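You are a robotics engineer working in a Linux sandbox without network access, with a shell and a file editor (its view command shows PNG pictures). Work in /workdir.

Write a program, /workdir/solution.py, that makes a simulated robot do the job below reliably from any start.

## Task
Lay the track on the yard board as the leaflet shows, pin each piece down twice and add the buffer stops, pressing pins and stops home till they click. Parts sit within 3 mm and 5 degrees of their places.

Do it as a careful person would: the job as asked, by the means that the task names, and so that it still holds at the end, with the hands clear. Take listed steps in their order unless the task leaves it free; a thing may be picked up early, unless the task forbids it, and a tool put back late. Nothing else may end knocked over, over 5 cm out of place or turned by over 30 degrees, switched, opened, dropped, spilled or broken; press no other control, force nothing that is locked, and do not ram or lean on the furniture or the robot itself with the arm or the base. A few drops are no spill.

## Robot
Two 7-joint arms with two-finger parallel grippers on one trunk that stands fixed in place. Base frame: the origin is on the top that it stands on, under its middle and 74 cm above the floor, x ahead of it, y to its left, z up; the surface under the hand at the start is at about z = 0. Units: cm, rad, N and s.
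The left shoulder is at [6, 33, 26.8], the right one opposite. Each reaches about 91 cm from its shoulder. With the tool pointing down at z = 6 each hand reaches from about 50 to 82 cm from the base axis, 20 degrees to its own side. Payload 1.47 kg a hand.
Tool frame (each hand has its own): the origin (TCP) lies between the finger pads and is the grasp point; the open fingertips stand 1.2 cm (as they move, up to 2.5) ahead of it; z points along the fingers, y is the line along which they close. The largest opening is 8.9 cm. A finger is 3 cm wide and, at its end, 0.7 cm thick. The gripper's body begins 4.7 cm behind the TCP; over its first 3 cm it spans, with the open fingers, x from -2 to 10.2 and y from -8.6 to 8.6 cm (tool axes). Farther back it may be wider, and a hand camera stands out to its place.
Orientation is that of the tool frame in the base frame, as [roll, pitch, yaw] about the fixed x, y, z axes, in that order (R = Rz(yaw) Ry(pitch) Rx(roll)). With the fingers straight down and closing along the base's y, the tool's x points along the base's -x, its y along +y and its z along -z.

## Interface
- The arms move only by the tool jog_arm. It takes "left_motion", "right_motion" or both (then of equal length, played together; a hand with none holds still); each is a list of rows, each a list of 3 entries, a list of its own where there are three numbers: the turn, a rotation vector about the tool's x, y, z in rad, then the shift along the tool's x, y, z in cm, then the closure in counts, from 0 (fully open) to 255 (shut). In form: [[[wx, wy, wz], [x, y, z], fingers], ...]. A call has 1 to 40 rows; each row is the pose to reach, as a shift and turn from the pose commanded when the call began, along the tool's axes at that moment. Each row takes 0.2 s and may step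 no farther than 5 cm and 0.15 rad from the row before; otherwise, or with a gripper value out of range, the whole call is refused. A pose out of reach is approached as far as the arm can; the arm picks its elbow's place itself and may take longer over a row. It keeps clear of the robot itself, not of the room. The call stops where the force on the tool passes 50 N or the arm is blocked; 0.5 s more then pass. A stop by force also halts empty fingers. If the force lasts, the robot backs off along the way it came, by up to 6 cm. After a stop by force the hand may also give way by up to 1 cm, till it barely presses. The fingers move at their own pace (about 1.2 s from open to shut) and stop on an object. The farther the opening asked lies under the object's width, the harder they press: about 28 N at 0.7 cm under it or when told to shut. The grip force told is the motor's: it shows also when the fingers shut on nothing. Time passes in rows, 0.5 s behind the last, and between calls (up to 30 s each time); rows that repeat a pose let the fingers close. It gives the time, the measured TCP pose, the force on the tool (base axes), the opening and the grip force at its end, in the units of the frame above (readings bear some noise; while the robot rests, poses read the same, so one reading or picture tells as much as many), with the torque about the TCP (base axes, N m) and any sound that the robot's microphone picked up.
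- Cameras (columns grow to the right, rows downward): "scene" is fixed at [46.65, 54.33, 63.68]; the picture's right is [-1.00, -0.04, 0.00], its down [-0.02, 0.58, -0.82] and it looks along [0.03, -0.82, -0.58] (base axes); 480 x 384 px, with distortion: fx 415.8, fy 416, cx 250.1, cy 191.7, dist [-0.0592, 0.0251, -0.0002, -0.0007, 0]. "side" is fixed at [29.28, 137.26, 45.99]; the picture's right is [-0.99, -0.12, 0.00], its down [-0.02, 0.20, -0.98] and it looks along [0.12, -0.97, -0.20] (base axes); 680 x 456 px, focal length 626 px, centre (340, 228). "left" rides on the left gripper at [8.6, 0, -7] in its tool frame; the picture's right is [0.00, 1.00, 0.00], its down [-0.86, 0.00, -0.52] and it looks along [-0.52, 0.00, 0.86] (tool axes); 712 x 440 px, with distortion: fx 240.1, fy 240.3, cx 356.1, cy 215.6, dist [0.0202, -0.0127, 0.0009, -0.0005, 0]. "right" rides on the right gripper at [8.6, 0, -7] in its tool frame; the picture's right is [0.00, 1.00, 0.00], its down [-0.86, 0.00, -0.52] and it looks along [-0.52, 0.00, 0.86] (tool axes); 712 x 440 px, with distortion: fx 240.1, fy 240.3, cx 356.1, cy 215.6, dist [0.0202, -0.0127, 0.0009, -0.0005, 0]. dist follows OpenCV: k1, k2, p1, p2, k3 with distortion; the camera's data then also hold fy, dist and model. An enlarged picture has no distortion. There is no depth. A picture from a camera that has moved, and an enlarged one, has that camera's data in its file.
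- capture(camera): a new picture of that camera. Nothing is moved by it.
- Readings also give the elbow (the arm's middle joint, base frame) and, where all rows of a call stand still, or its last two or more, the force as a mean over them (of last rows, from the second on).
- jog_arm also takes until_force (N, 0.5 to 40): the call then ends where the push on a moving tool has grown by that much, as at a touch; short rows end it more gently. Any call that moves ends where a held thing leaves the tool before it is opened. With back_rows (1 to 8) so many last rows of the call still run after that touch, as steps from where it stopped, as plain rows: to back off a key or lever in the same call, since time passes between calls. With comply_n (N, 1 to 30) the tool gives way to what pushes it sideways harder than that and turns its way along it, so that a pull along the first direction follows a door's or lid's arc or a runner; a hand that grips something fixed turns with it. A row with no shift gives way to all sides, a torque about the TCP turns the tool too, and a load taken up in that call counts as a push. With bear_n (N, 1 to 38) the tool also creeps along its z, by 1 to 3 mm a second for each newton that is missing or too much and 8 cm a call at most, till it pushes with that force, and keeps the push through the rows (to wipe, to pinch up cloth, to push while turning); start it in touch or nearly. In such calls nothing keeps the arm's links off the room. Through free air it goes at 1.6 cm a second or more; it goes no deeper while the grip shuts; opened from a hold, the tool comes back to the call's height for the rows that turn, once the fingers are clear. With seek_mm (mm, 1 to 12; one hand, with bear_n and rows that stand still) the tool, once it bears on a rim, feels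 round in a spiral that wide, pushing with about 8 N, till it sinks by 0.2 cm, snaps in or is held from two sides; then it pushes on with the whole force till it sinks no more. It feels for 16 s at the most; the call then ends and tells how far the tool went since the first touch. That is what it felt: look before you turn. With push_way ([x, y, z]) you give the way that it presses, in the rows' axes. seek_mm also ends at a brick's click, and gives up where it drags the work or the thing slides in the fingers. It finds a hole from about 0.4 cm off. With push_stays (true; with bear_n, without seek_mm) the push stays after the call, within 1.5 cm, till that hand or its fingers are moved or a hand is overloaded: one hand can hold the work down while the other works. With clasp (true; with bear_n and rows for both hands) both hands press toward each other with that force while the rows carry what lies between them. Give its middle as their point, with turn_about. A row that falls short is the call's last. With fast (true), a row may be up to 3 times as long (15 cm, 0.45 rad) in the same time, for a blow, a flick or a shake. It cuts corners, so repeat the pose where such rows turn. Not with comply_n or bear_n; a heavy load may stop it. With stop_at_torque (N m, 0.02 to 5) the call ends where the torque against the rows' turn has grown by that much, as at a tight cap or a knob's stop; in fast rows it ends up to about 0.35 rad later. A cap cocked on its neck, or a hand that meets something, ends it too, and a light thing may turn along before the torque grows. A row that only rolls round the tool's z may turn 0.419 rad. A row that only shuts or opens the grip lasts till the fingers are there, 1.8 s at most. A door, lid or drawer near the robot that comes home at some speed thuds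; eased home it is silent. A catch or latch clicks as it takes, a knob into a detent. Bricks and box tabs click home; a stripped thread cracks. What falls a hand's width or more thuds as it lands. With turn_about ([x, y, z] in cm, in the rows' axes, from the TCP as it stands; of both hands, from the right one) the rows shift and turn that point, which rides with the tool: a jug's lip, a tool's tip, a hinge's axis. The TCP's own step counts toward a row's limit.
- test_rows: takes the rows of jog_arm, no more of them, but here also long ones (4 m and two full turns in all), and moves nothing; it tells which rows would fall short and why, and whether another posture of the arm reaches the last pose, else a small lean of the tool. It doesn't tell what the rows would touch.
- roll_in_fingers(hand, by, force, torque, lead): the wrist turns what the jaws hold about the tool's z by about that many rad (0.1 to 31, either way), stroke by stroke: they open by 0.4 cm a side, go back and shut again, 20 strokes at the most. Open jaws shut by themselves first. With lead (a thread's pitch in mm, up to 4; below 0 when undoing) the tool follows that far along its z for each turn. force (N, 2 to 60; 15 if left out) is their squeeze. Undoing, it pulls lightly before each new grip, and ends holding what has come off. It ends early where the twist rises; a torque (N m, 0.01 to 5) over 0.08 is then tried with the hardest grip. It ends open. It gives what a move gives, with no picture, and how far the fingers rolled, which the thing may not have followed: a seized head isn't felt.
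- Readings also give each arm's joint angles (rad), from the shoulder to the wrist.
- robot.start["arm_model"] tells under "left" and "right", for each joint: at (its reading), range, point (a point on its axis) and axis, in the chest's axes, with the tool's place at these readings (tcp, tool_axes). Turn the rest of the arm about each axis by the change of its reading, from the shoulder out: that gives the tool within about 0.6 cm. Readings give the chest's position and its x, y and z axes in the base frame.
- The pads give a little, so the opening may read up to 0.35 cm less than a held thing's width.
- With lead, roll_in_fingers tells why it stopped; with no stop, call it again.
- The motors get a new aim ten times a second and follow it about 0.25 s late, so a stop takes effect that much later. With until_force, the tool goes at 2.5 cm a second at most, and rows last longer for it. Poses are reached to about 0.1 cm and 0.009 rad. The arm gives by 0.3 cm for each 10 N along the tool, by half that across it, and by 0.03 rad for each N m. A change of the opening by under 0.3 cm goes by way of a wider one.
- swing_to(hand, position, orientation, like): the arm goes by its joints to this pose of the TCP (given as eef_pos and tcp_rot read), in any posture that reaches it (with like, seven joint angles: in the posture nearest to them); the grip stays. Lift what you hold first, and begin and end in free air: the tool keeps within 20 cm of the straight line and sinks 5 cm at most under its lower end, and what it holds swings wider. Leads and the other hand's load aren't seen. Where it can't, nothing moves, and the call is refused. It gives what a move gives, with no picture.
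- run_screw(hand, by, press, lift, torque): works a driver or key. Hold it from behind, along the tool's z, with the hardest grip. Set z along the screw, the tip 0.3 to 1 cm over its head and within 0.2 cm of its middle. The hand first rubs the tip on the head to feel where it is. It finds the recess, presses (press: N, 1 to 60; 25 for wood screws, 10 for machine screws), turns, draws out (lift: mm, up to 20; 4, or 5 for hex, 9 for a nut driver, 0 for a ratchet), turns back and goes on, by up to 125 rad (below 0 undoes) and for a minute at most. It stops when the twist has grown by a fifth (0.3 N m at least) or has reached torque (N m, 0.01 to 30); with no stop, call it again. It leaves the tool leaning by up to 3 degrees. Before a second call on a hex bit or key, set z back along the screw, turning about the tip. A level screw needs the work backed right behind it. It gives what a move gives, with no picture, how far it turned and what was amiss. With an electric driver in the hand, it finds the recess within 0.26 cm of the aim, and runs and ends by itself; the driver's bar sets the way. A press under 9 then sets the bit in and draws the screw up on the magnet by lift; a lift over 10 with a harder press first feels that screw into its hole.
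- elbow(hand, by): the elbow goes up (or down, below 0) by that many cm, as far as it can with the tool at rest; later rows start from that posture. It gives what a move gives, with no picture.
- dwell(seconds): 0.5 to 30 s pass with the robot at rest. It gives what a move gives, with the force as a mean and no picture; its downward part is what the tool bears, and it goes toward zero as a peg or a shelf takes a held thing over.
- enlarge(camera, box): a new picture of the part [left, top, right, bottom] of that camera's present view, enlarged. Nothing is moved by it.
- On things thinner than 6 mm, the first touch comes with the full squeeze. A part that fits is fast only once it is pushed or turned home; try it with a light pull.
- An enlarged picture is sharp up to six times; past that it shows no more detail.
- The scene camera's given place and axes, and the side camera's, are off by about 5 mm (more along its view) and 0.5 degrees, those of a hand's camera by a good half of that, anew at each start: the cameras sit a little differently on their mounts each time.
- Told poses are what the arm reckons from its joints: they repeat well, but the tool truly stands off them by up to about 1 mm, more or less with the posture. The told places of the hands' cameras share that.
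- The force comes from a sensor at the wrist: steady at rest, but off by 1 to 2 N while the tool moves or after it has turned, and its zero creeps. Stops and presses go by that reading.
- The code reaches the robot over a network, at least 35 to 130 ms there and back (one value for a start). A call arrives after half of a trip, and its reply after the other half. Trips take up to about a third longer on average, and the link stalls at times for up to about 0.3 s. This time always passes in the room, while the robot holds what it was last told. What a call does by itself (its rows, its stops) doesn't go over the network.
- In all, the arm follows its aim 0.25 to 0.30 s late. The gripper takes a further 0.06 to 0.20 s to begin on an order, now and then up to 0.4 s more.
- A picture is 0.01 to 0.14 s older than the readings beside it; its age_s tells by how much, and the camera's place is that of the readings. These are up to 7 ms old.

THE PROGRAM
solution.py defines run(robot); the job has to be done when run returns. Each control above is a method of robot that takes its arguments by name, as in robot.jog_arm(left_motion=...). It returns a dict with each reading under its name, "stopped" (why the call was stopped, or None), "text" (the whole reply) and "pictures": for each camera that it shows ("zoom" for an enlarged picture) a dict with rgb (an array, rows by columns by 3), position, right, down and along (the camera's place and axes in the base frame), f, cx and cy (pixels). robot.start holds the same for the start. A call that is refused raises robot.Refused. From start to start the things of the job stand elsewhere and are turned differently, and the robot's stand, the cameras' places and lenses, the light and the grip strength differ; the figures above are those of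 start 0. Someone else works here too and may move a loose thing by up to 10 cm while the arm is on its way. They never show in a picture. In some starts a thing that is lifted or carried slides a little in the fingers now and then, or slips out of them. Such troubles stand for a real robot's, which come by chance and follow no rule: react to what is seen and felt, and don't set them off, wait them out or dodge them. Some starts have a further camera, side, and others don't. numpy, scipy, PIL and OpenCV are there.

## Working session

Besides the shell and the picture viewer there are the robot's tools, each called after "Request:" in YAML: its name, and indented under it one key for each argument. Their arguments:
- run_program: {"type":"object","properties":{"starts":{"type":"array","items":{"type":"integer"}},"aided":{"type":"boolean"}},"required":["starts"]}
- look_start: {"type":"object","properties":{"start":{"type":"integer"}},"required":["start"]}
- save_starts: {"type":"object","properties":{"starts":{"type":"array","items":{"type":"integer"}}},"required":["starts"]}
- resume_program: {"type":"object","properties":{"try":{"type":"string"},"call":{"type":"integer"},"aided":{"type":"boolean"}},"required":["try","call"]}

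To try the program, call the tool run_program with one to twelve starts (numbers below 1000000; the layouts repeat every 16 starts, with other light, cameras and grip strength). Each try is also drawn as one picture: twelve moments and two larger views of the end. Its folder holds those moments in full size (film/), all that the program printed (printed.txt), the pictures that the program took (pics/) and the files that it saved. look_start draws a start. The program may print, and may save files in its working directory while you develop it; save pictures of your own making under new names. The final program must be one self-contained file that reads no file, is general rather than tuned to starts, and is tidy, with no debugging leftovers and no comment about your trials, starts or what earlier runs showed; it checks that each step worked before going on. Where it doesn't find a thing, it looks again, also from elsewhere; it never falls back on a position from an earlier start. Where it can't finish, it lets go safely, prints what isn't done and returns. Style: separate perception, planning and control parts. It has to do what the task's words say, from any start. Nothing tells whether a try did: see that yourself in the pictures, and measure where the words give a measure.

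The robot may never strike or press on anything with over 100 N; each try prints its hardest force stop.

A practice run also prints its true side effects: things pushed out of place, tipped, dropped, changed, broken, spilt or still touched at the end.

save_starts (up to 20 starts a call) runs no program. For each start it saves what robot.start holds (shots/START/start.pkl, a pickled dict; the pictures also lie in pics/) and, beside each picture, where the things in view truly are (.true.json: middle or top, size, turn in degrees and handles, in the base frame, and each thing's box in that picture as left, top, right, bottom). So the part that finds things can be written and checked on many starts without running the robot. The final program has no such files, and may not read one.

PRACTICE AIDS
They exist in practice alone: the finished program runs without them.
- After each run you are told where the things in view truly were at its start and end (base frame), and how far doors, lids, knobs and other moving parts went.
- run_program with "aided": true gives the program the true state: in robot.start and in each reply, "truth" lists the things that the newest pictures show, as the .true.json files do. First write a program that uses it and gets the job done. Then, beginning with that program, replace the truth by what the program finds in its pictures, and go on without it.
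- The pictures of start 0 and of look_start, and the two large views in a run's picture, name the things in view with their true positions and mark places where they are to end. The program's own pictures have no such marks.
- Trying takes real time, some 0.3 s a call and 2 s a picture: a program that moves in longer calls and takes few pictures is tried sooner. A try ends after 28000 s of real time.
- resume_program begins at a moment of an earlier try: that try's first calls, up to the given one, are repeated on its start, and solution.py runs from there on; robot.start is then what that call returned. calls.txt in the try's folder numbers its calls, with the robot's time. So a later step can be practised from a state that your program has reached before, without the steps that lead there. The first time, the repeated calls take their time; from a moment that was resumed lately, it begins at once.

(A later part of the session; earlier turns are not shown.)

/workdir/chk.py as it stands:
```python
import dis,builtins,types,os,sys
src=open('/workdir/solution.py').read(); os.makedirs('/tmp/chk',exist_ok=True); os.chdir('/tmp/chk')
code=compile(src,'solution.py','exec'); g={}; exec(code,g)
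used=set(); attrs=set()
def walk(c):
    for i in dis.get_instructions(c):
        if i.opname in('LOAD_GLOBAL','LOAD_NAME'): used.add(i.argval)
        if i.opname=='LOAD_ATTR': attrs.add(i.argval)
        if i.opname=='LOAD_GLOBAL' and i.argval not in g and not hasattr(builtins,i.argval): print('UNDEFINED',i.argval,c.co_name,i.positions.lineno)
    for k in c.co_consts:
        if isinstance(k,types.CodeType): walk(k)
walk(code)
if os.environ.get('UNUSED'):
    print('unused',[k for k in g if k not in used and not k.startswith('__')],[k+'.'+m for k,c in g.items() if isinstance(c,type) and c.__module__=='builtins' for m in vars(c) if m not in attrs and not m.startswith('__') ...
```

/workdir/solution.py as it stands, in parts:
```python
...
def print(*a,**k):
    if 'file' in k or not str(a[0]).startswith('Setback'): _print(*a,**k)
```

```bash
cd /workdir && cat src/e0_hand.py src/e1_scout.py
```

```text
# ======================================================================================
# Control
# ======================================================================================

class Link:
    """The line to the robot. It keeps the newest readings, counts clicks and notes where the hands were at a pop."""

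    def __init__(self, robot):
        self.robot = robot
        self.readings = dict(robot.start)
        self.clicks, self.pops = 0, []

    def call(self, name, **arguments):
        try:
            reply = getattr(self.robot, name)(**arguments)
        except self.robot.Refused as refusal:
            raise Refusal(f"{name} was refused: {refusal}") from None
        self.readings.update(reply)
        heard = " ".join(line for line in reply["text"].splitlines() if line.startswith("heard"))
        self.clicks += "snap" in heard or "click" in heard
        if "pop" in heard:
            self.pops += [np.array(self.readings[f"{side}_eef_pos"]) for side in ("left", "right")]
        return reply


class Hand:
    """One arm with its gripper and its camera."""

    def __init__(self, link, side):
        start = link.robot.start
        self.link, self.side, self.other = link, side, None
        self.load, self.held_width = None, 0.0
        self.planner = Planner(ArmModel(start, side))
        self.lens = View(start["pictures"][side])
        self.mount, self.reading_offsets = TOLD_MOUNT, []
        self.aim = self.tool
        self.asked_opening = self.opening

    def reading(self, name):
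        return np.array(self.link.readings[f"{self.side}_{name}"], float)

    @property
    def tool(self):
        return pose(self.reading("eef_pos"), Rotation.from_euler("xyz", self.reading("tcp_rot")).as_matrix())

    @property
    def posture(self):
        return self.reading("joint angles")

    @property
    def opening(self):
        return float(self.reading("grip_width"))

    @property
    def force(self):
        return self.reading("force")

    @property
    def is_free(self):
        return self.load is None

    def spheres(self):
        centres, radii = arm_spheres(self.planner.model, self.posture, self.opening)
        return centres[0], radii

    def look(self, point=None, radius=None):
        """A view with the arm at rest: the whole picture, or enlarged to show that radius round a point."""
        for _ in range(3):
            before, picture = self.tool, self.picture(point, radius)
            self.refresh_pose(camera_frame(picture) @ inv(TOLD_MOUNT))
            if pose_gap(before, self.tool)[0] < 0.15:
                break
        return View(picture, self.tool, self.mount, self.opening)

    def picture(self, point, radius):
        if point is None:
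            return self.link.call("capture", camera=self.side)["pictures"][self.side]
        lens = self.lens
        lens.frame = self.tool @ self.mount
        size = np.array([lens.width, lens.height])
        half = size * np.clip(radius * lens.scale(point) / lens.height, 1 / 12, 0.49)
        middle = np.clip(lens.project(point), half, size - half)
        box = [int(round(edge)) for edge in (*(middle - half), *(middle + half))]
        return self.link.call("enlarge", camera=self.side, box=box)["pictures"]["zoom"]

    def refresh_pose(self, told):
        """Take the tool's pose from a picture's data, which are newer than the readings but have their own zero."""
        self.reading_offsets.append(self.tool[:3, 3] - told[:3, 3])
        self.link.readings[f"{self.side}_eef_pos"] = told[:3, 3] + np.median(self.reading_offsets, axis=0)
        self.link.readings[f"{self.side}_tcp_rot"] = Rotation.from_matrix(told[:3, :3]).as_euler("xyz")

    def move(self, *targets, step=3.0, wait=0, **options):
        """Go through the poses in straight lines, step cm a row, and stand still for wait more rows."""
        counts = int(round(255 * np.clip(1 - self.asked_opening / FULL_OPENING, 0, 1)))
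        rows, last, posture = [], self.aim, self.posture
        for target in targets or [self.aim]:
            length, angle = pose_gap(last, target)
            count = int(max(1, np.ceil(length / step), np.ceil(angle / 0.12)))
            change = inv(last) @ target
            for share in np.arange(1, count + 1) / count:
                row = inv(self.aim) @ last @ pose(share * change[:3, 3], rot(share * rotvec(change[:3, :3])))
                rows.append([rotvec(row[:3, :3]).tolist(), row[:3, 3].tolist(), counts])
            last = target
        reply = self.link.call("jog_arm", **{self.side + "_motion": rows + rows[-1:] * wait}, **options)
        fell_short = "out of reach" in reply["text"]
        self.aim = self.tool if reply["stopped"] or fell_short or "bear_n" in options else last
        self.check_grip()
        if fell_short or (reply["stopped"] and not options):
            self.planner.refused += [posture] * 3
            raise Trouble(f"the {self.side} hand did not get there: {reply['stopped'] or 'out of reach'}")
        return reply

    def grip(self, opening):
        self.asked_opening = opening
        self.move(wait=1)
        return self.opening

    def settle(self, *targets):
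        """Go through the poses, and at the last take out what the joints' play leaves over."""
        if pose_gap(self.aim, targets[-1])[0] > 0.01:
            self.move(*targets)
        points = [fingertip(self.opening) * EZ] if self.load is None else self.load.corners()
        for _ in range(2):
            error = inv(self.tool) @ targets[-1]
            if norm((apply(error, points) - points) * (1, 1, 0.5)).max() < 0.07:
                break
            self.move(self.aim @ nudge(0.8 * np.r_[error[:3, 3], rotvec(error[:3, :3])]))

    def shift(self, *offsets, **options):
        """Move by these offsets from the present aim, one after the other."""
        return self.move(*(pose(offset) @ self.aim for offset in offsets), **options)

    def lower(self, depth, step=0.2, force=4.0):
        """Go down that far or until the hand meets something, and tell whether it did."""
        return bool(self.shift(-depth * EZ, step=max(step, depth / 38), until_force=force)["stopped"])

    def press(self, force):
        """Push straight down until that force is met, then let up; tell how far the tool sank."""
        top = self.tool[2, 3]
        self.shift((1.5 + force / 6) * self.planner.model.pressing_way(self.posture), step=0.25, until_force=force)
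        return top - self.tool[2, 3]

    def bear_down(self, force):
        """From a touch, aim so much deeper that the yielding arm keeps pressing with about that force."""
        way, wanted = self.planner.model.pressing_way(self.posture), self.force[2] + force
        for _ in range(3):
            self.shift(way * min((wanted - self.force[2]) / 20, 1.0), step=0.25, wait=2)

    def ease(self, slack):
        """Give way to the force beyond that reading but for a light push down, so as not to pull at a seated part."""
        self.shift(0.025 * np.clip(self.force - slack, -8, 8) - 0.14 * EZ)

    def rise(self):
        """Go straight up until the fingers and what they hold are over everything on the table."""
        height = CARRY_HEIGHT - lowest_point(self.aim, self.opening, self.load)
        if height > 0.2:
            self.shift(min(height, 1.5) * EZ / 2, min(height, 1.5) * EZ, height * EZ, step=1.6)

    def check_grip(self):
        """Make sure that the fingers still hold their load."""
        if self.load is not None and self.opening < max(0.5 * self.held_width, self.held_width - 0.95):
            lost, self.load = self.load.moved(self.tool), None
            with contextlib.suppress(Trouble):
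                self.grip(self.held_width + 1.5)
            raise Trouble(f"the {self.side} hand lost the {lost.kind}", lost.middle)

    def take(self, part, grasp):
        """Shut the fingers on a part, which they centre between them; its pose is then kept in the tool frame."""
        width = self.grip(0)
        if abs(width - grasp.width) > (0.55 * grasp.width if grasp.name in ("needle", "move") else 0.45):
            self.grip(max(grasp.opening, width + 0.5))
            raise Trouble(f"the {self.side} hand missed the {part.kind}")
        error = inv(self.tool) @ grasp.tool
        kept = nudge(np.r_[error[:3, 3] * (1, 0, grasp.name != "rails"), rotvec(error[:3, :3]) * EY])
        self.load, self.held_width = part.moved(kept @ inv(grasp.tool)), width

    def let_go(self, room=1.2):
        """Open the fingers, and return the part as it was left."""
        part, self.load = self.load.moved(self.tool), None
        self.grip(self.opening + room)
        return part

    def strains(self, chains, opening=None):
        """How hard each chain of poses is for the arm; infinite where it cannot follow it."""
        strains = np.full(len(chains), np.inf)
        for strain, number, _ in self.planner.options(chains, self.posture, opening or self.opening)[::-1]:
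            strains[number] = strain
        return strains

    def efforts(self, grasps, relief):
        """What each grasp would cost this hand in all; infinite where it has no room or no reach."""
        efforts = np.array([grasp.cost + tightness(grasp, relief) for grasp in grasps], float)
        fit = np.flatnonzero(np.isfinite(efforts))
        if len(fit):
            efforts[fit] += self.strains([approach(grasps[k].tool, grasps[k].opening) for k in fit], grasps[0].opening)
        return efforts

    def travel(self, chains, costs=None, may_ask_room=True):
        """Swing to the first pose of the best of these chains of poses, and return that chain's number."""
        options = self.planner.options(chains, self.posture, self.opening)
        if costs is not None:
            options = [(strain + costs[number], number, goal) for strain, number, goal in options]
            options = sorted((option for option in options if np.isfinite(option[0])), key=lambda option: option[0])
        for tries in (2, 12):
            for _, number, goal in options[:tries]:
                if self.planner.clearance(goal, self.opening, self.other.spheres())[0] > 0.3 and self.get_to(goal):
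                    return number
            if options and may_ask_room and self.other.is_free:
                self.other.make_room()
        raise Trouble(f"the {self.side} arm finds no clear way")

    def get_to(self, goal):
        """Swing to that posture, planning anew wherever the arm ends a leg in another posture than was asked.

        Tells whether it got there.
        """
        load, route = None if self.load is None else self.load.corners(), []
        try:
            for _ in range(10):
                route = route or self.planner.route(self.posture, goal, self.opening, self.other.spheres(), load)
                if not route:
                    break
                self.swing(route[0])
                if len(route) == 1:
                    return True
                route = route[1:] if np.abs(self.posture - route[0]).max() < 0.08 else []
        except Refusal:
            self.planner.refused.append(goal)
        return False

    def make_room(self):
        """Get out of the other arm's way; if that one shuts this one in, it goes to its own side first."""
        try:
            self.go_aside()
        except Trouble:
            self.other.go_aside()
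            self.go_aside()

    def go_aside(self):
        place = self.planner.model.shoulder * LEVEL + ((32, 2, 20) if self.side == "left" else (48, -14, 20))
        if norm(self.tool[:3, 3] - place) > 1:
            self.travel([[pose(place, pointing_down(yaw))] for yaw in compass(8)], may_ask_room=False)

    def claim(self, point, radius):
        """Have the other arm leave the space over that spot."""
        centres, radii = self.other.spheres()
        if self.other.is_free and (norm((centres - point)[:, :2]) - radii)[4:].min() < radius:
            self.other.make_room()

    def swing(self, posture):
        target = self.planner.model.forward(posture)[0][0]
        reply = self.link.call("swing_to", hand=self.side, position=target[:3, 3].tolist(), like=posture.tolist(),
                               orientation=Rotation.from_matrix(target[:3, :3]).as_euler("xyz").tolist())
        self.aim = self.tool if reply["stopped"] else target
        self.check_grip()
        if reply["stopped"]:
            raise Trouble(f"the {self.side} arm's swing ended early: {reply['stopped']}")


# Rows along the table in which to search: the distance from the board's middle, the radius of each
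# sight, and the side (along, aside) to look from.
SEARCH_ROWS = [(-23, 13, (0, -1)), (-12, 14, (0, 0)), (2, 13, (0, 0)), (-23, 13, (0, 1)), (-8, 13, (0, -1)),
               (-20, 13, (1, 0)), (-20, 13, (-1, 0)), (-5, 13, (1, 0)), (-5, 13, (-1, 0))]
SEARCH_STATIONS = (20, 38, 56, 2, -16, -34)


class Scout:
    """Takes the hands' cameras where they are needed, and keeps the scene up to date."""

    def __init__(self, left, right):
        self.left, self.right = left, right
        self.scene = Scene()
        self.last_eyes, self.poor_eyes = [], collections.deque(maxlen=8)

    def get_bearings(self, pictures):
        """Find the board and the cameras' true places, then look over the table until the whole kit has shown."""
        def all_there():
            return not count_kinds(STEPS) - count_kinds(scene.loose)

        scene = self.scene
        self.spot_board(pictures)
        self.calibrate(self.left)
        self.left.make_room()
        self.calibrate(self.right)
        self.measure_board()
        for along in (-32, -6, 20, 46):
            with contextlib.suppress(Trouble):
                self.observe(Sight(apply(scene.bench, (along, -13, 1)), 20, bearing(scene.bench[:3, 0])))
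        self.search(all_there, SEARCH_ROWS[:3])
        scene.note_beds()

    def set_board(self, board, bench):
        self.scene.board = board
        self.scene.bench = board if board[:3, 0] @ bench[:3, 0] > 0 else board @ turn(np.pi * EZ)
        self.left.planner.room = self.right.planner.room = ROBOT_STAND + room_behind(self.scene.bench)

    def spot_board(self, pictures):
        """Find the board roughly in the first pictures; failing that, turn the hands' cameras and look again."""
        hands = self.left, self.right
        views = [View(pictures["scene"])]
        views += [View(pictures[hand.side], hand.tool, hand.mount, hand.opening) for hand in hands]
        for twist in (-0.5, 1.0, -0.5, None):
            matches = [match_board(view, 45 * EX, 80, 0.4, compass(144)) for view in views]
            board, score = max(matches, key=lambda match: match[1])
            if score > 0.42:
                return self.set_board(board, bench_frame(views, board))
            for hand in hands if twist else ():
                hand.move(raised(hand.aim, 2) @ turn(twist * EZ))
                views.append(hand.look())
        raise Trouble("the yard board is not to be seen")

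    def measure_board(self):
        scene = self.scene
        for aside, radius in ((0, 19), (-5, 22), (2, 16)):
            sight = Sight(apply(scene.bench, (0, aside, BOARD_TOP)), radius, bearing(scene.bench[:3, 0]))
            board = find_board(self.stereo([self.right], sight), scene.board)
            if board is not None:
                return self.set_board(board, scene.bench)
        raise Trouble("the holes in the yard board are not to be seen")

    def calibrate(self, hand):
        """Find how the hand's camera sits on its mount, from the fingers against a plain background."""
        bench, twists = self.scene.bench, np.array([0, 20, -20, 45, -45]) * DEG
        for along, aside in ((16, -46), (24, -36), (14, -26), (30, -48), (18, -12), (36, -20)):
            place = apply(bench, (along, aside, 22))
            chains = [[pose(place, pointing_down(bearing(-bench[:3, 1]) + twist, 22 * DEG))] for twist in twists]
            with contextlib.suppress(Trouble):
                hand.travel(chains, 3 * np.abs(twists))
                views = []
                for opening in (2.0, FULL_OPENING):
                    hand.grip(opening)
                    views.append(hand.look(apply(hand.tool, 1.5 * EZ), 1.8 + 0.35 * opening))
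                hand.mount = mount_from_fingers(views, hand.mount)
                break
        hand.grip(3.0)

    def stereo(self, hands, sight, nearby=()):
        """Two views that give the sight, by whichever of the hands gets there best."""
        best = (np.inf,)
        for lean in np.array([0, 20, 35]) * DEG:
            for rank, hand in enumerate(hands):
                if best[0] > 2 + 5 * lean + 2 * rank:
                    pairs, costs = stereo_choices(sight, hand.mount, hand.planner.room, nearby, lean, self.poor_eyes)
                    cost = np.min(hand.strains(pairs) + costs, initial=np.inf) + 2 * rank
                    best = min(best, (cost, hand, pairs, costs), key=lambda choice: choice[0])
        if not np.isfinite(best[0]):
            raise Trouble("no camera gets a view of that spot")
        _, hand, pairs, costs = best
        hand.claim(sight.point, sight.radius + 14)
        second = pairs[hand.travel(pairs, costs)][1]
        views = [hand.look(sight.point, sight.radius)]
        hand.move(second, step=4.5)
        views.append(hand.look(sight.point, sight.radius))
        self.last_eyes = [view.eye for view in views]
        return views

    def observe(self, sight, hand=None, without=None):
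        """Take in the sight, with that hand if it can, and return the loose parts that show."""
        hand = hand or self.right
        nearby = [box for box in self.scene.boxes(without) if 0 < box.distance(sight.point) < 5 and sight.radius < 8]
        views = self.stereo([one for one in (hand, hand.other) if one.is_free], sight, nearby)
        return self.scene.update(views, sight.point, sight.radius)

    def survey(self, spot):
        """Look over the table round that spot."""
        self.observe(Sight(spot * LEVEL + EZ, 15, bearing(self.scene.bench[:3, 0])))

    def inspect(self, part, hand=None):
        """The part as it shows from close by. If it is gone, its surroundings are looked over."""
        if part.kind in ROADS:
            sight = Sight(part.middle, 10, bearing(part.frame[:3, 0]))
        elif part.kind == "stop" and part.frame[2, 2] < 0.7:
            sight = close_sight(part.middle, apply(part.frame, BEAM_MIDDLE) - part.middle)
        else:
            sight = Sight(part.middle, 5)
        seen = [one for one in self.observe(sight, hand, part) if one.kind == part.kind]
        nearest = min(seen, key=lambda one: norm(one.middle - part.middle), default=None)
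        if nearest is not None and norm(nearest.middle - part.middle) < 2.5:
            return nearest
        self.scene.forget(part)
        self.poor_eyes += self.last_eyes
        raise Trouble(f"the {part.kind} is not where it was", part.middle)

    def measure_place(self, step):
        """Find from close by where the holes or the socket of that step are; covered ones count as they were known."""
        scene, is_piece = self.scene, step in PIECES
        marks = apply(step.frame, rings_of(step.kind) * LEVEL if is_piece else [PEG_LENGTH * EZ])
        guesses = apply(scene.board, marks)
        radius, across = (10, bearing(scene.goal(step).frame[:3, 0])) if is_piece else (6, None)
        views = self.stereo([self.right, self.left], Sight(guesses.mean(axis=0), radius, across))
        scene.update(views, guesses.mean(axis=0), radius)
        seen = [find_in_both(views, find_hole if is_piece else find_socket, guess) for guess in guesses]
        cover = [box for part in scene.loose for box in part.boxes()]
        if any(place is None for place in seen) or distance_to(cover, guesses).min() < 1:
            return
        if is_piece:
            scene.measured.update(dict.fromkeys([step] + pins_of(step), flat_fit(marks, seen, 0)))
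        else:
            scene.follow(guesses[0], seen[0])

    def look_round(self, point):
        """Look at something unclear from above and then from all sides, until a loose part shows there."""
        for side in [np.zeros(3)] + [heading(angle) for angle in compass(4)]:
            if not any(norm(part.middle - point) < 3 for part in self.scene.small_parts()):
                with contextlib.suppress(Trouble):
                    self.observe(close_sight(point, side))

    def search(self, is_found, rows):
        """Look along these rows, and closely at whatever is unclear, until is_found() holds."""
        scene, examined = self.scene, []
        for (aside, radius, (x, y)), along in itertools.product(rows, SEARCH_STATIONS):
            for point in scene.doubts[::-1][:3]:
                if not is_found() and all(norm(point - other) > 3 for other in examined):
                    examined.append(point)
                    self.look_round(point)
            if is_found():
                return
            across, side = bearing(scene.bench[:3, abs(x)]), scene.bench[:3, :3] @ (x, y, 0)
            with contextlib.suppress(Trouble):
                self.observe(Sight(apply(scene.bench, (along, aside, 1)), radius, across, side))

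    def find(self, kind):
        """The loose parts of that kind; if none is known, the table is searched until one shows."""
        def known():
            return [part for part in self.scene.loose if part.kind == kind]

        self.search(known, SEARCH_ROWS)
        if not known():
            raise Trouble(f"no loose {kind} is to be seen")
        return known()
```

```bash
cd /workdir && cat src/e2_handle.py; grep -n '#' src/d1_plan.py src/d2_grasp.py
```

```text
CORK_PULL = 12
Way = collections.namedtuple("Way", "cost part hand grasps efforts")


class Handler:
    """Picks up loose parts, passes them from hand to hand and sets them down."""

    def __init__(self, scout):
        self.scout, self.scene, self.left, self.right = scout, scout.scene, scout.left, scout.right
        self.pinning_hand = self.right
        self.tried, self.used_spots = [], []

    def relief(self, without=None):
        return Relief(self.scene.bench, self.scene.boxes(without))

    def failures(self, part):
        """The grasps that have failed where this part lies; None stands for a time when there was none to try."""
        return [grasp for place, grasp in self.tried if norm(place - part.middle) < 1.5]

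    def forget_failures(self, part):
        self.tried = [(place, grasp) for place, grasp in self.tried if norm(place - part.middle) >= 1.5]

    def plan(self, part, grasps, hands, goal=None):
        """The cheapest way for one of the hands to take the part, and to bring it to the goal if there is one."""
        relief, failures, ways = self.relief(part), self.failures(part), []
        penalties = [6 * sum(alike(grasp, failure) for failure in failures) for grasp in grasps]
        for hand in hands:
            efforts = hand.efforts(grasps, relief) + penalties
            if goal is not None:
                efforts += np.min([hand.efforts([grasp._replace(tool=place @ inv(part.frame) @ grasp.tool, cost=0,
                                                                opening=grasp.width + 0.7) for grasp in grasps], relief)
                                   for place in places_of(goal)], axis=0)
            best = [k for k in np.argsort(efforts)[:24] if np.isfinite(efforts[k])]
            ways.append(Way(efforts.min(initial=np.inf), part, hand, [grasps[k] for k in best], efforts[best]))
        return min(ways, key=lambda way: way.cost)

    def pick(self, way):
        """Go to a part, take it by the best grasp that the arm finds a way to, and lift it."""
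        hand, part = way.hand, way.part
        self.tried.append((part.middle, way.grasps[0]))
        hand.claim(part.middle, 14)
        grasp = way.grasps[hand.travel([approach(grasp.tool, grasp.opening) for grasp in way.grasps], way.efforts)]
        self.tried.pop()
        self.reach(hand, part, grasp)
        hand.take(part, grasp)
        self.scene.forget(part)
        inward = way_inward(part, self.scene.bench, self.relief()) if part.kind == "pin" else []
        if inward:
            hand.shift(*inward, step=1.6)
        hand.rise()
        self.forget_failures(part)

    def reach(self, hand, part, grasp):
        """From straight over the grasp, bring the open fingers down round the part; at rails, till they touch."""
        is_first_try = not self.failures(part)
        self.tried.append((part.middle, grasp))
        hand.asked_opening = grasp.opening
        depth = max(part.corners()[:, 2].max() + 0.4 - lowest_point(grasp.tool, grasp.opening), 0.5)
        if hand.lower(hand.aim[2, 3] - grasp.tool[2, 3] - depth, step=0.5, force=6):
            raise Trouble(f"something is in the way over the {part.kind}", part.middle)
        hand.settle(raised(grasp.tool, depth))
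        view = hand.look(part.middle, 12 if part.kind in ROADS else 3.5)
        if not shows(view, part, 0.5 if is_first_try else 0.15, self.scene.boxes(part)):
            raise Trouble(f"the {part.kind} has been moved", part.middle)
        if hand.lower(depth + 0.6 * (grasp.name == "rails")):
            hand.shift(0.06 * EZ)
            if hand.tool[2, 3] > grasp.tool[2, 3] + 0.35:
                raise Trouble(f"the fingers do not get down round the {part.kind}", part.middle)

    def setting_choices(self, hand):
        """Tool poses at which to set the load down, with costs: a track piece near its place, others on a free spot."""
        scene, relief, load = self.scene, self.relief(), hand.load
        if load.kind in ROADS:
            goal = scene.goal(next(step for step in scene.open_steps() if step.kind == load.kind))
            return [pose(1.5 * goal.frame[:3, 0]) @ place @ inv(load.frame) for place in places_of(goal)], None
        shoulders = [one.planner.model.shoulder for one in (self.left, self.right)]
        spots = free_spots(scene, relief, 3.8, shoulders) or free_spots(scene, relief, 2.6, shoulders)
        tools, costs = setting_poses(load, hand.opening, spots, relief)
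        parts, recent = [load.moved(tool) for tool in tools], self.used_spots[-3:]
        costs = np.add(costs, [3 * sum(norm(part.middle - spot) < 2 for spot in recent) for part in parts])
        if load.kind == "pin":
            grasps = [needle_grasps(lying(part))[0] for part in parts]
            chains = [approach(grasp.tool, grasp.opening) for grasp in grasps]
            costs += np.minimum(self.pinning_hand.other.strains(chains), 20)
        return tools, costs

    def put_down(self, hand):
        tools, costs = self.setting_choices(hand)
        tool = tools[hand.travel([approach(tool, hand.opening, hand.load) for tool in tools], costs)]
        if not hand.lower(hand.aim[2, 3] - tool[2, 3] - 1, step=0.4):
            hand.lower(1.05, step=0.12, force=3)
        part = hand.let_go()
        self.scene.loose.append(lying(part) if part.kind == "pin" else part)
        self.used_spots.append(part.middle)
        hand.rise()

    def move_aside(self, part, may_clear=True):
        """Bring a small part to a free spot. If it is hemmed in, move a neighbour of it instead, or push it clear."""
        grasps = head_grasps(part, self.relief(part)) if part.kind == "pin" else stop_grasps(part)
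        way = self.plan(part, grasps, [self.left, self.right])
        if way.grasps and len(self.failures(part)) % 4 < 3:
            self.pick(way)
            self.put_down(way.hand)
        elif may_clear and neighbours(part, self.scene.small_parts(), 3.5):
            self.clear_round(part, 3.5)
        else:
            self.push_clear(part)

    def push_clear(self, part):
        chains, costs = pushing_chains(part, self.scene.bench, self.relief(part))
        costs += [2 * sum(norm(chain[1][:3, 3] - spot) < 0.05 for spot in self.used_spots) for chain in chains]
        self.tried.append((part.middle, None))
        if not chains:
            raise Trouble(f"the fingers find no room at the {part.kind}")
        hand = min((self.left, self.right), key=lambda one: np.min(one.strains(chains) + costs))
        hand.claim(part.middle, 14)
        hand.grip(0)
        over, start, end = chains[hand.travel(chains, costs)]
        self.used_spots.append(start[:3, 3])
        if not hand.lower(over[2, 3] - start[2, 3], step=0.25, force=3) or hand.tool[2, 3] < start[2, 3] + 0.2:
            stroke = end[:3, 3] - start[:3, 3]
            hand.shift(stroke, step=0.25, until_force=3)
            hand.shift(-0.3 * unit(stroke))
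        hand.rise()
        self.scout.survey(part.middle)

    def drag_clear(self, piece, hand):
        """With the fingertips on its rails, draw a hemmed-in piece away from the board and part of the way back.

        That leaves a gap on both sides, for the loose trays give way.
        """
        scene, spot = self.scene, apply(piece.frame, road(ROADS[piece.kind][0], 0.5) + TRACK_HEIGHT * EZ)
        outward = np.sign(apply(inv(scene.bench), spot)[1]) * scene.bench[:3, 1]
        tools = touching_poses(spot, bearing(piece.frame[:3, 0]) + compass(2))
        self.tried.append((piece.middle, None))
        hand.claim(spot, 14)
        hand.grip(0)
        tool = tools[hand.travel([approach(tool, 0) for tool in tools])]
        if hand.lower(hand.aim[2, 3] - tool[2, 3] + 0.6, force=2.5):
            hand.shift(3.4 * outward, 1.3 * outward, step=0.15, bear_n=4)
            self.forget_failures(piece)
            if spot[2] < BOARD_TOP + 0.3:
                scene.beds = [pose(2.5 * outward) @ bed for bed in scene.beds]
        hand.rise()
        for place in [spot] if scene.tray is None else [spot, scene.tray[:3, 3]]:
            self.scout.survey(place)

    def clear_round(self, part, gap):
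        """Move aside one of the small parts that lie within that gap of this one."""
        near = neighbours(part, self.scene.small_parts(), gap)
        blocker = min(near, key=lambda other: len(self.failures(other)), default=None)
        if blocker is None:
            self.tried.append((part.middle, None))
            raise Trouble(f"no hand can get at the {part.kind}")
        self.move_aside(self.scout.inspect(blocker), may_clear=False)

    def plan_pin(self, pin):
        """The way to take a pin without setting it down again; it has no grasps if there is none."""
        if self.scene.in_cork(pin):
            return Way(26 + 3 * len(self.failures(pin)), pin, self.right, [], [])
        if top_grasps(pin):
            way = self.plan(pin, top_grasps(pin), [self.pinning_hand])
        else:
            way = self.plan(pin, needle_grasps(pin), [self.pinning_hand.other])
        return way if way.cost < 13 else way._replace(cost=20 + 3 * len(self.failures(pin)), grasps=[])

    def fetch_pin(self, pins, hand):
        """Work toward having one of the pins in that hand, needle down; an awkward one is first laid out."""
        self.pinning_hand = hand
        easiest = min(map(self.plan_pin, pins), key=lambda way: way.cost)
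        way = self.plan_pin(self.scout.inspect(easiest.part, easiest.hand))
        if self.scene.in_cork(way.part):
            self.pull_from_cork(way.part)
        elif not way.grasps:
            self.move_aside(way.part)
        else:
            self.pick(way)
            if way.hand is not hand:
                self.hand_over(way.hand, hand)

    def hand_over(self, giver, taker):
        """Pass the pin that one hand holds by its needle to the other, which takes it by its head."""
        offers, costs = offering_poses(giver.load, self.scene.bench, giver.side)
        taker.asked_opening = 2 * HEAD_RADIUS + 1.6
        costs = costs + taker.strains([taking_poses(offer @ giver.load.frame, offer) for offer in offers])
        giver.travel([[offer] for offer in offers], costs)
        pin = giver.load.moved(giver.tool)
        poses = taking_poses(pin.frame, giver.tool)
        taker.travel([poses])
        first_view = taker.look(pin.middle, 3)
        taker.move(poses[1], step=4.5)
        pin = find_held_pin([first_view, taker.look(pin.middle, 3)], pin)
        way_in, tool = taking_poses(pin.frame, giver.tool)[2:]
        try:
            taker.settle(backed(way_in, 2), way_in)
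            if taker.shift(tool[:3, 3] - way_in[:3, 3], step=0.35, until_force=4)["stopped"]:
                raise Trouble(f"the {taker.side} hand meets something as it takes the pin")
            taker.take(pin, Grasp("top", tool, 2 * HEAD_RADIUS, taker.asked_opening, 0))
            giver.let_go(1.8)
        finally:
            taker.move(backed(taker.aim, 5), step=1.5)
        giver.make_room()

    def pull_from_cork(self, pin):
        """Draw a pin out of the cork with the right hand while the left one holds the tray down, and lay it out."""
        left, right = self.left, self.right
        self.scout.survey(self.scene.tray[:3, 3])
        pin = self.scout.inspect(pin)
        way = self.plan(pin, top_grasps(pin, min(pin.middle[2] - CORK_TOP - 0.15, 2.0)), [right])
        holds, costs = holding_poses(self.scene, self.relief(), pin)
        self.tried.append((pin.middle, None))
        if not way.grasps or not holds:
            return self.clear_round(pin, 8)
        chains = [[backed(raised(hold, 2), 7), raised(hold, 2), hold] for hold in holds]
        clashes = np.array([[0 if hands_fit(hold, grasp) else np.inf for hold in holds] for grasp in way.grasps])
        left.make_room()
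        left.grip(0)
        right.grip(way.grasps[0].opening)
        best = right.travel([approach(grasp.tool, grasp.opening) for grasp in way.grasps],
                            way.efforts + (clashes + costs + left.strains(chains)).min(axis=1))
        chain = chains[left.travel(chains, costs + clashes[best], may_ask_room=False)]
        try:
            left.move(chain[1], step=1.5)
            if not left.lower(2.6) or left.tool[2, 3] > chain[2][2, 3] + 0.5:
                raise Trouble("the left hand does not find the tray", pin.middle)
            left.bear_down(26)
            self.reach(right, pin, way.grasps[best])
            self.tug(right, pin, way.grasps[best])
        finally:
            left.move(chain[1], chain[0], step=1.5)
        left.make_room()
        self.put_down(right)
        self.scout.survey(self.scene.tray[:3, 3])

    def tug(self, hand, pin, grasp):
        """Ease a pin out by a light, lasting pull. It creeps in the fingers too, so they grip anew now and then."""
        low = hand.aim
        for _ in range(6):
            slack, pull = hand.force[2], 0
            hand.take(pin, grasp)
            for _ in range(24):
                hand.shift(min((CORK_PULL - pull) / 25, 0.35) * EZ, step=0.1, wait=30 if pull > 2.5 else 2)
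                pull, risen = slack - hand.force[2], hand.tool[2, 3] - low[2, 3]
                if risen > 2.6 and pull < 2.5:
                    self.scene.forget(pin)
                    return hand.rise()
                if risen > 1.1 and pull > 2.5:
                    break
            hand.shift(-pull / 25 * EZ, step=0.1)
            hand.let_go()
            hand.move(low, step=0.6, until_force=6)
        raise Trouble("the pin does not come out of the cork", pin.middle)


src/d1_plan.py:154:# What a pair of views is to show: that radius round a point. The two eyes stand apart along the bearing
src/d1_plan.py:155:# "across" if one is given, and look from straight above or slantwise from a side (a level unit vector).
```

```bash
cd /workdir && cat src/*.py > solution.py && UNUSED=1 python3 - < chk.py; awk 'length>120' solution.py; python3 -c "import solution; print('ok')"; wc -l solution.py; cp solution.py solution_055.py; md5sum solution.py
```

```text
unused ['run'] []
ok
2867 solution.py
e26636e34d4ec0aff546ccd146b58378  solution.py
```

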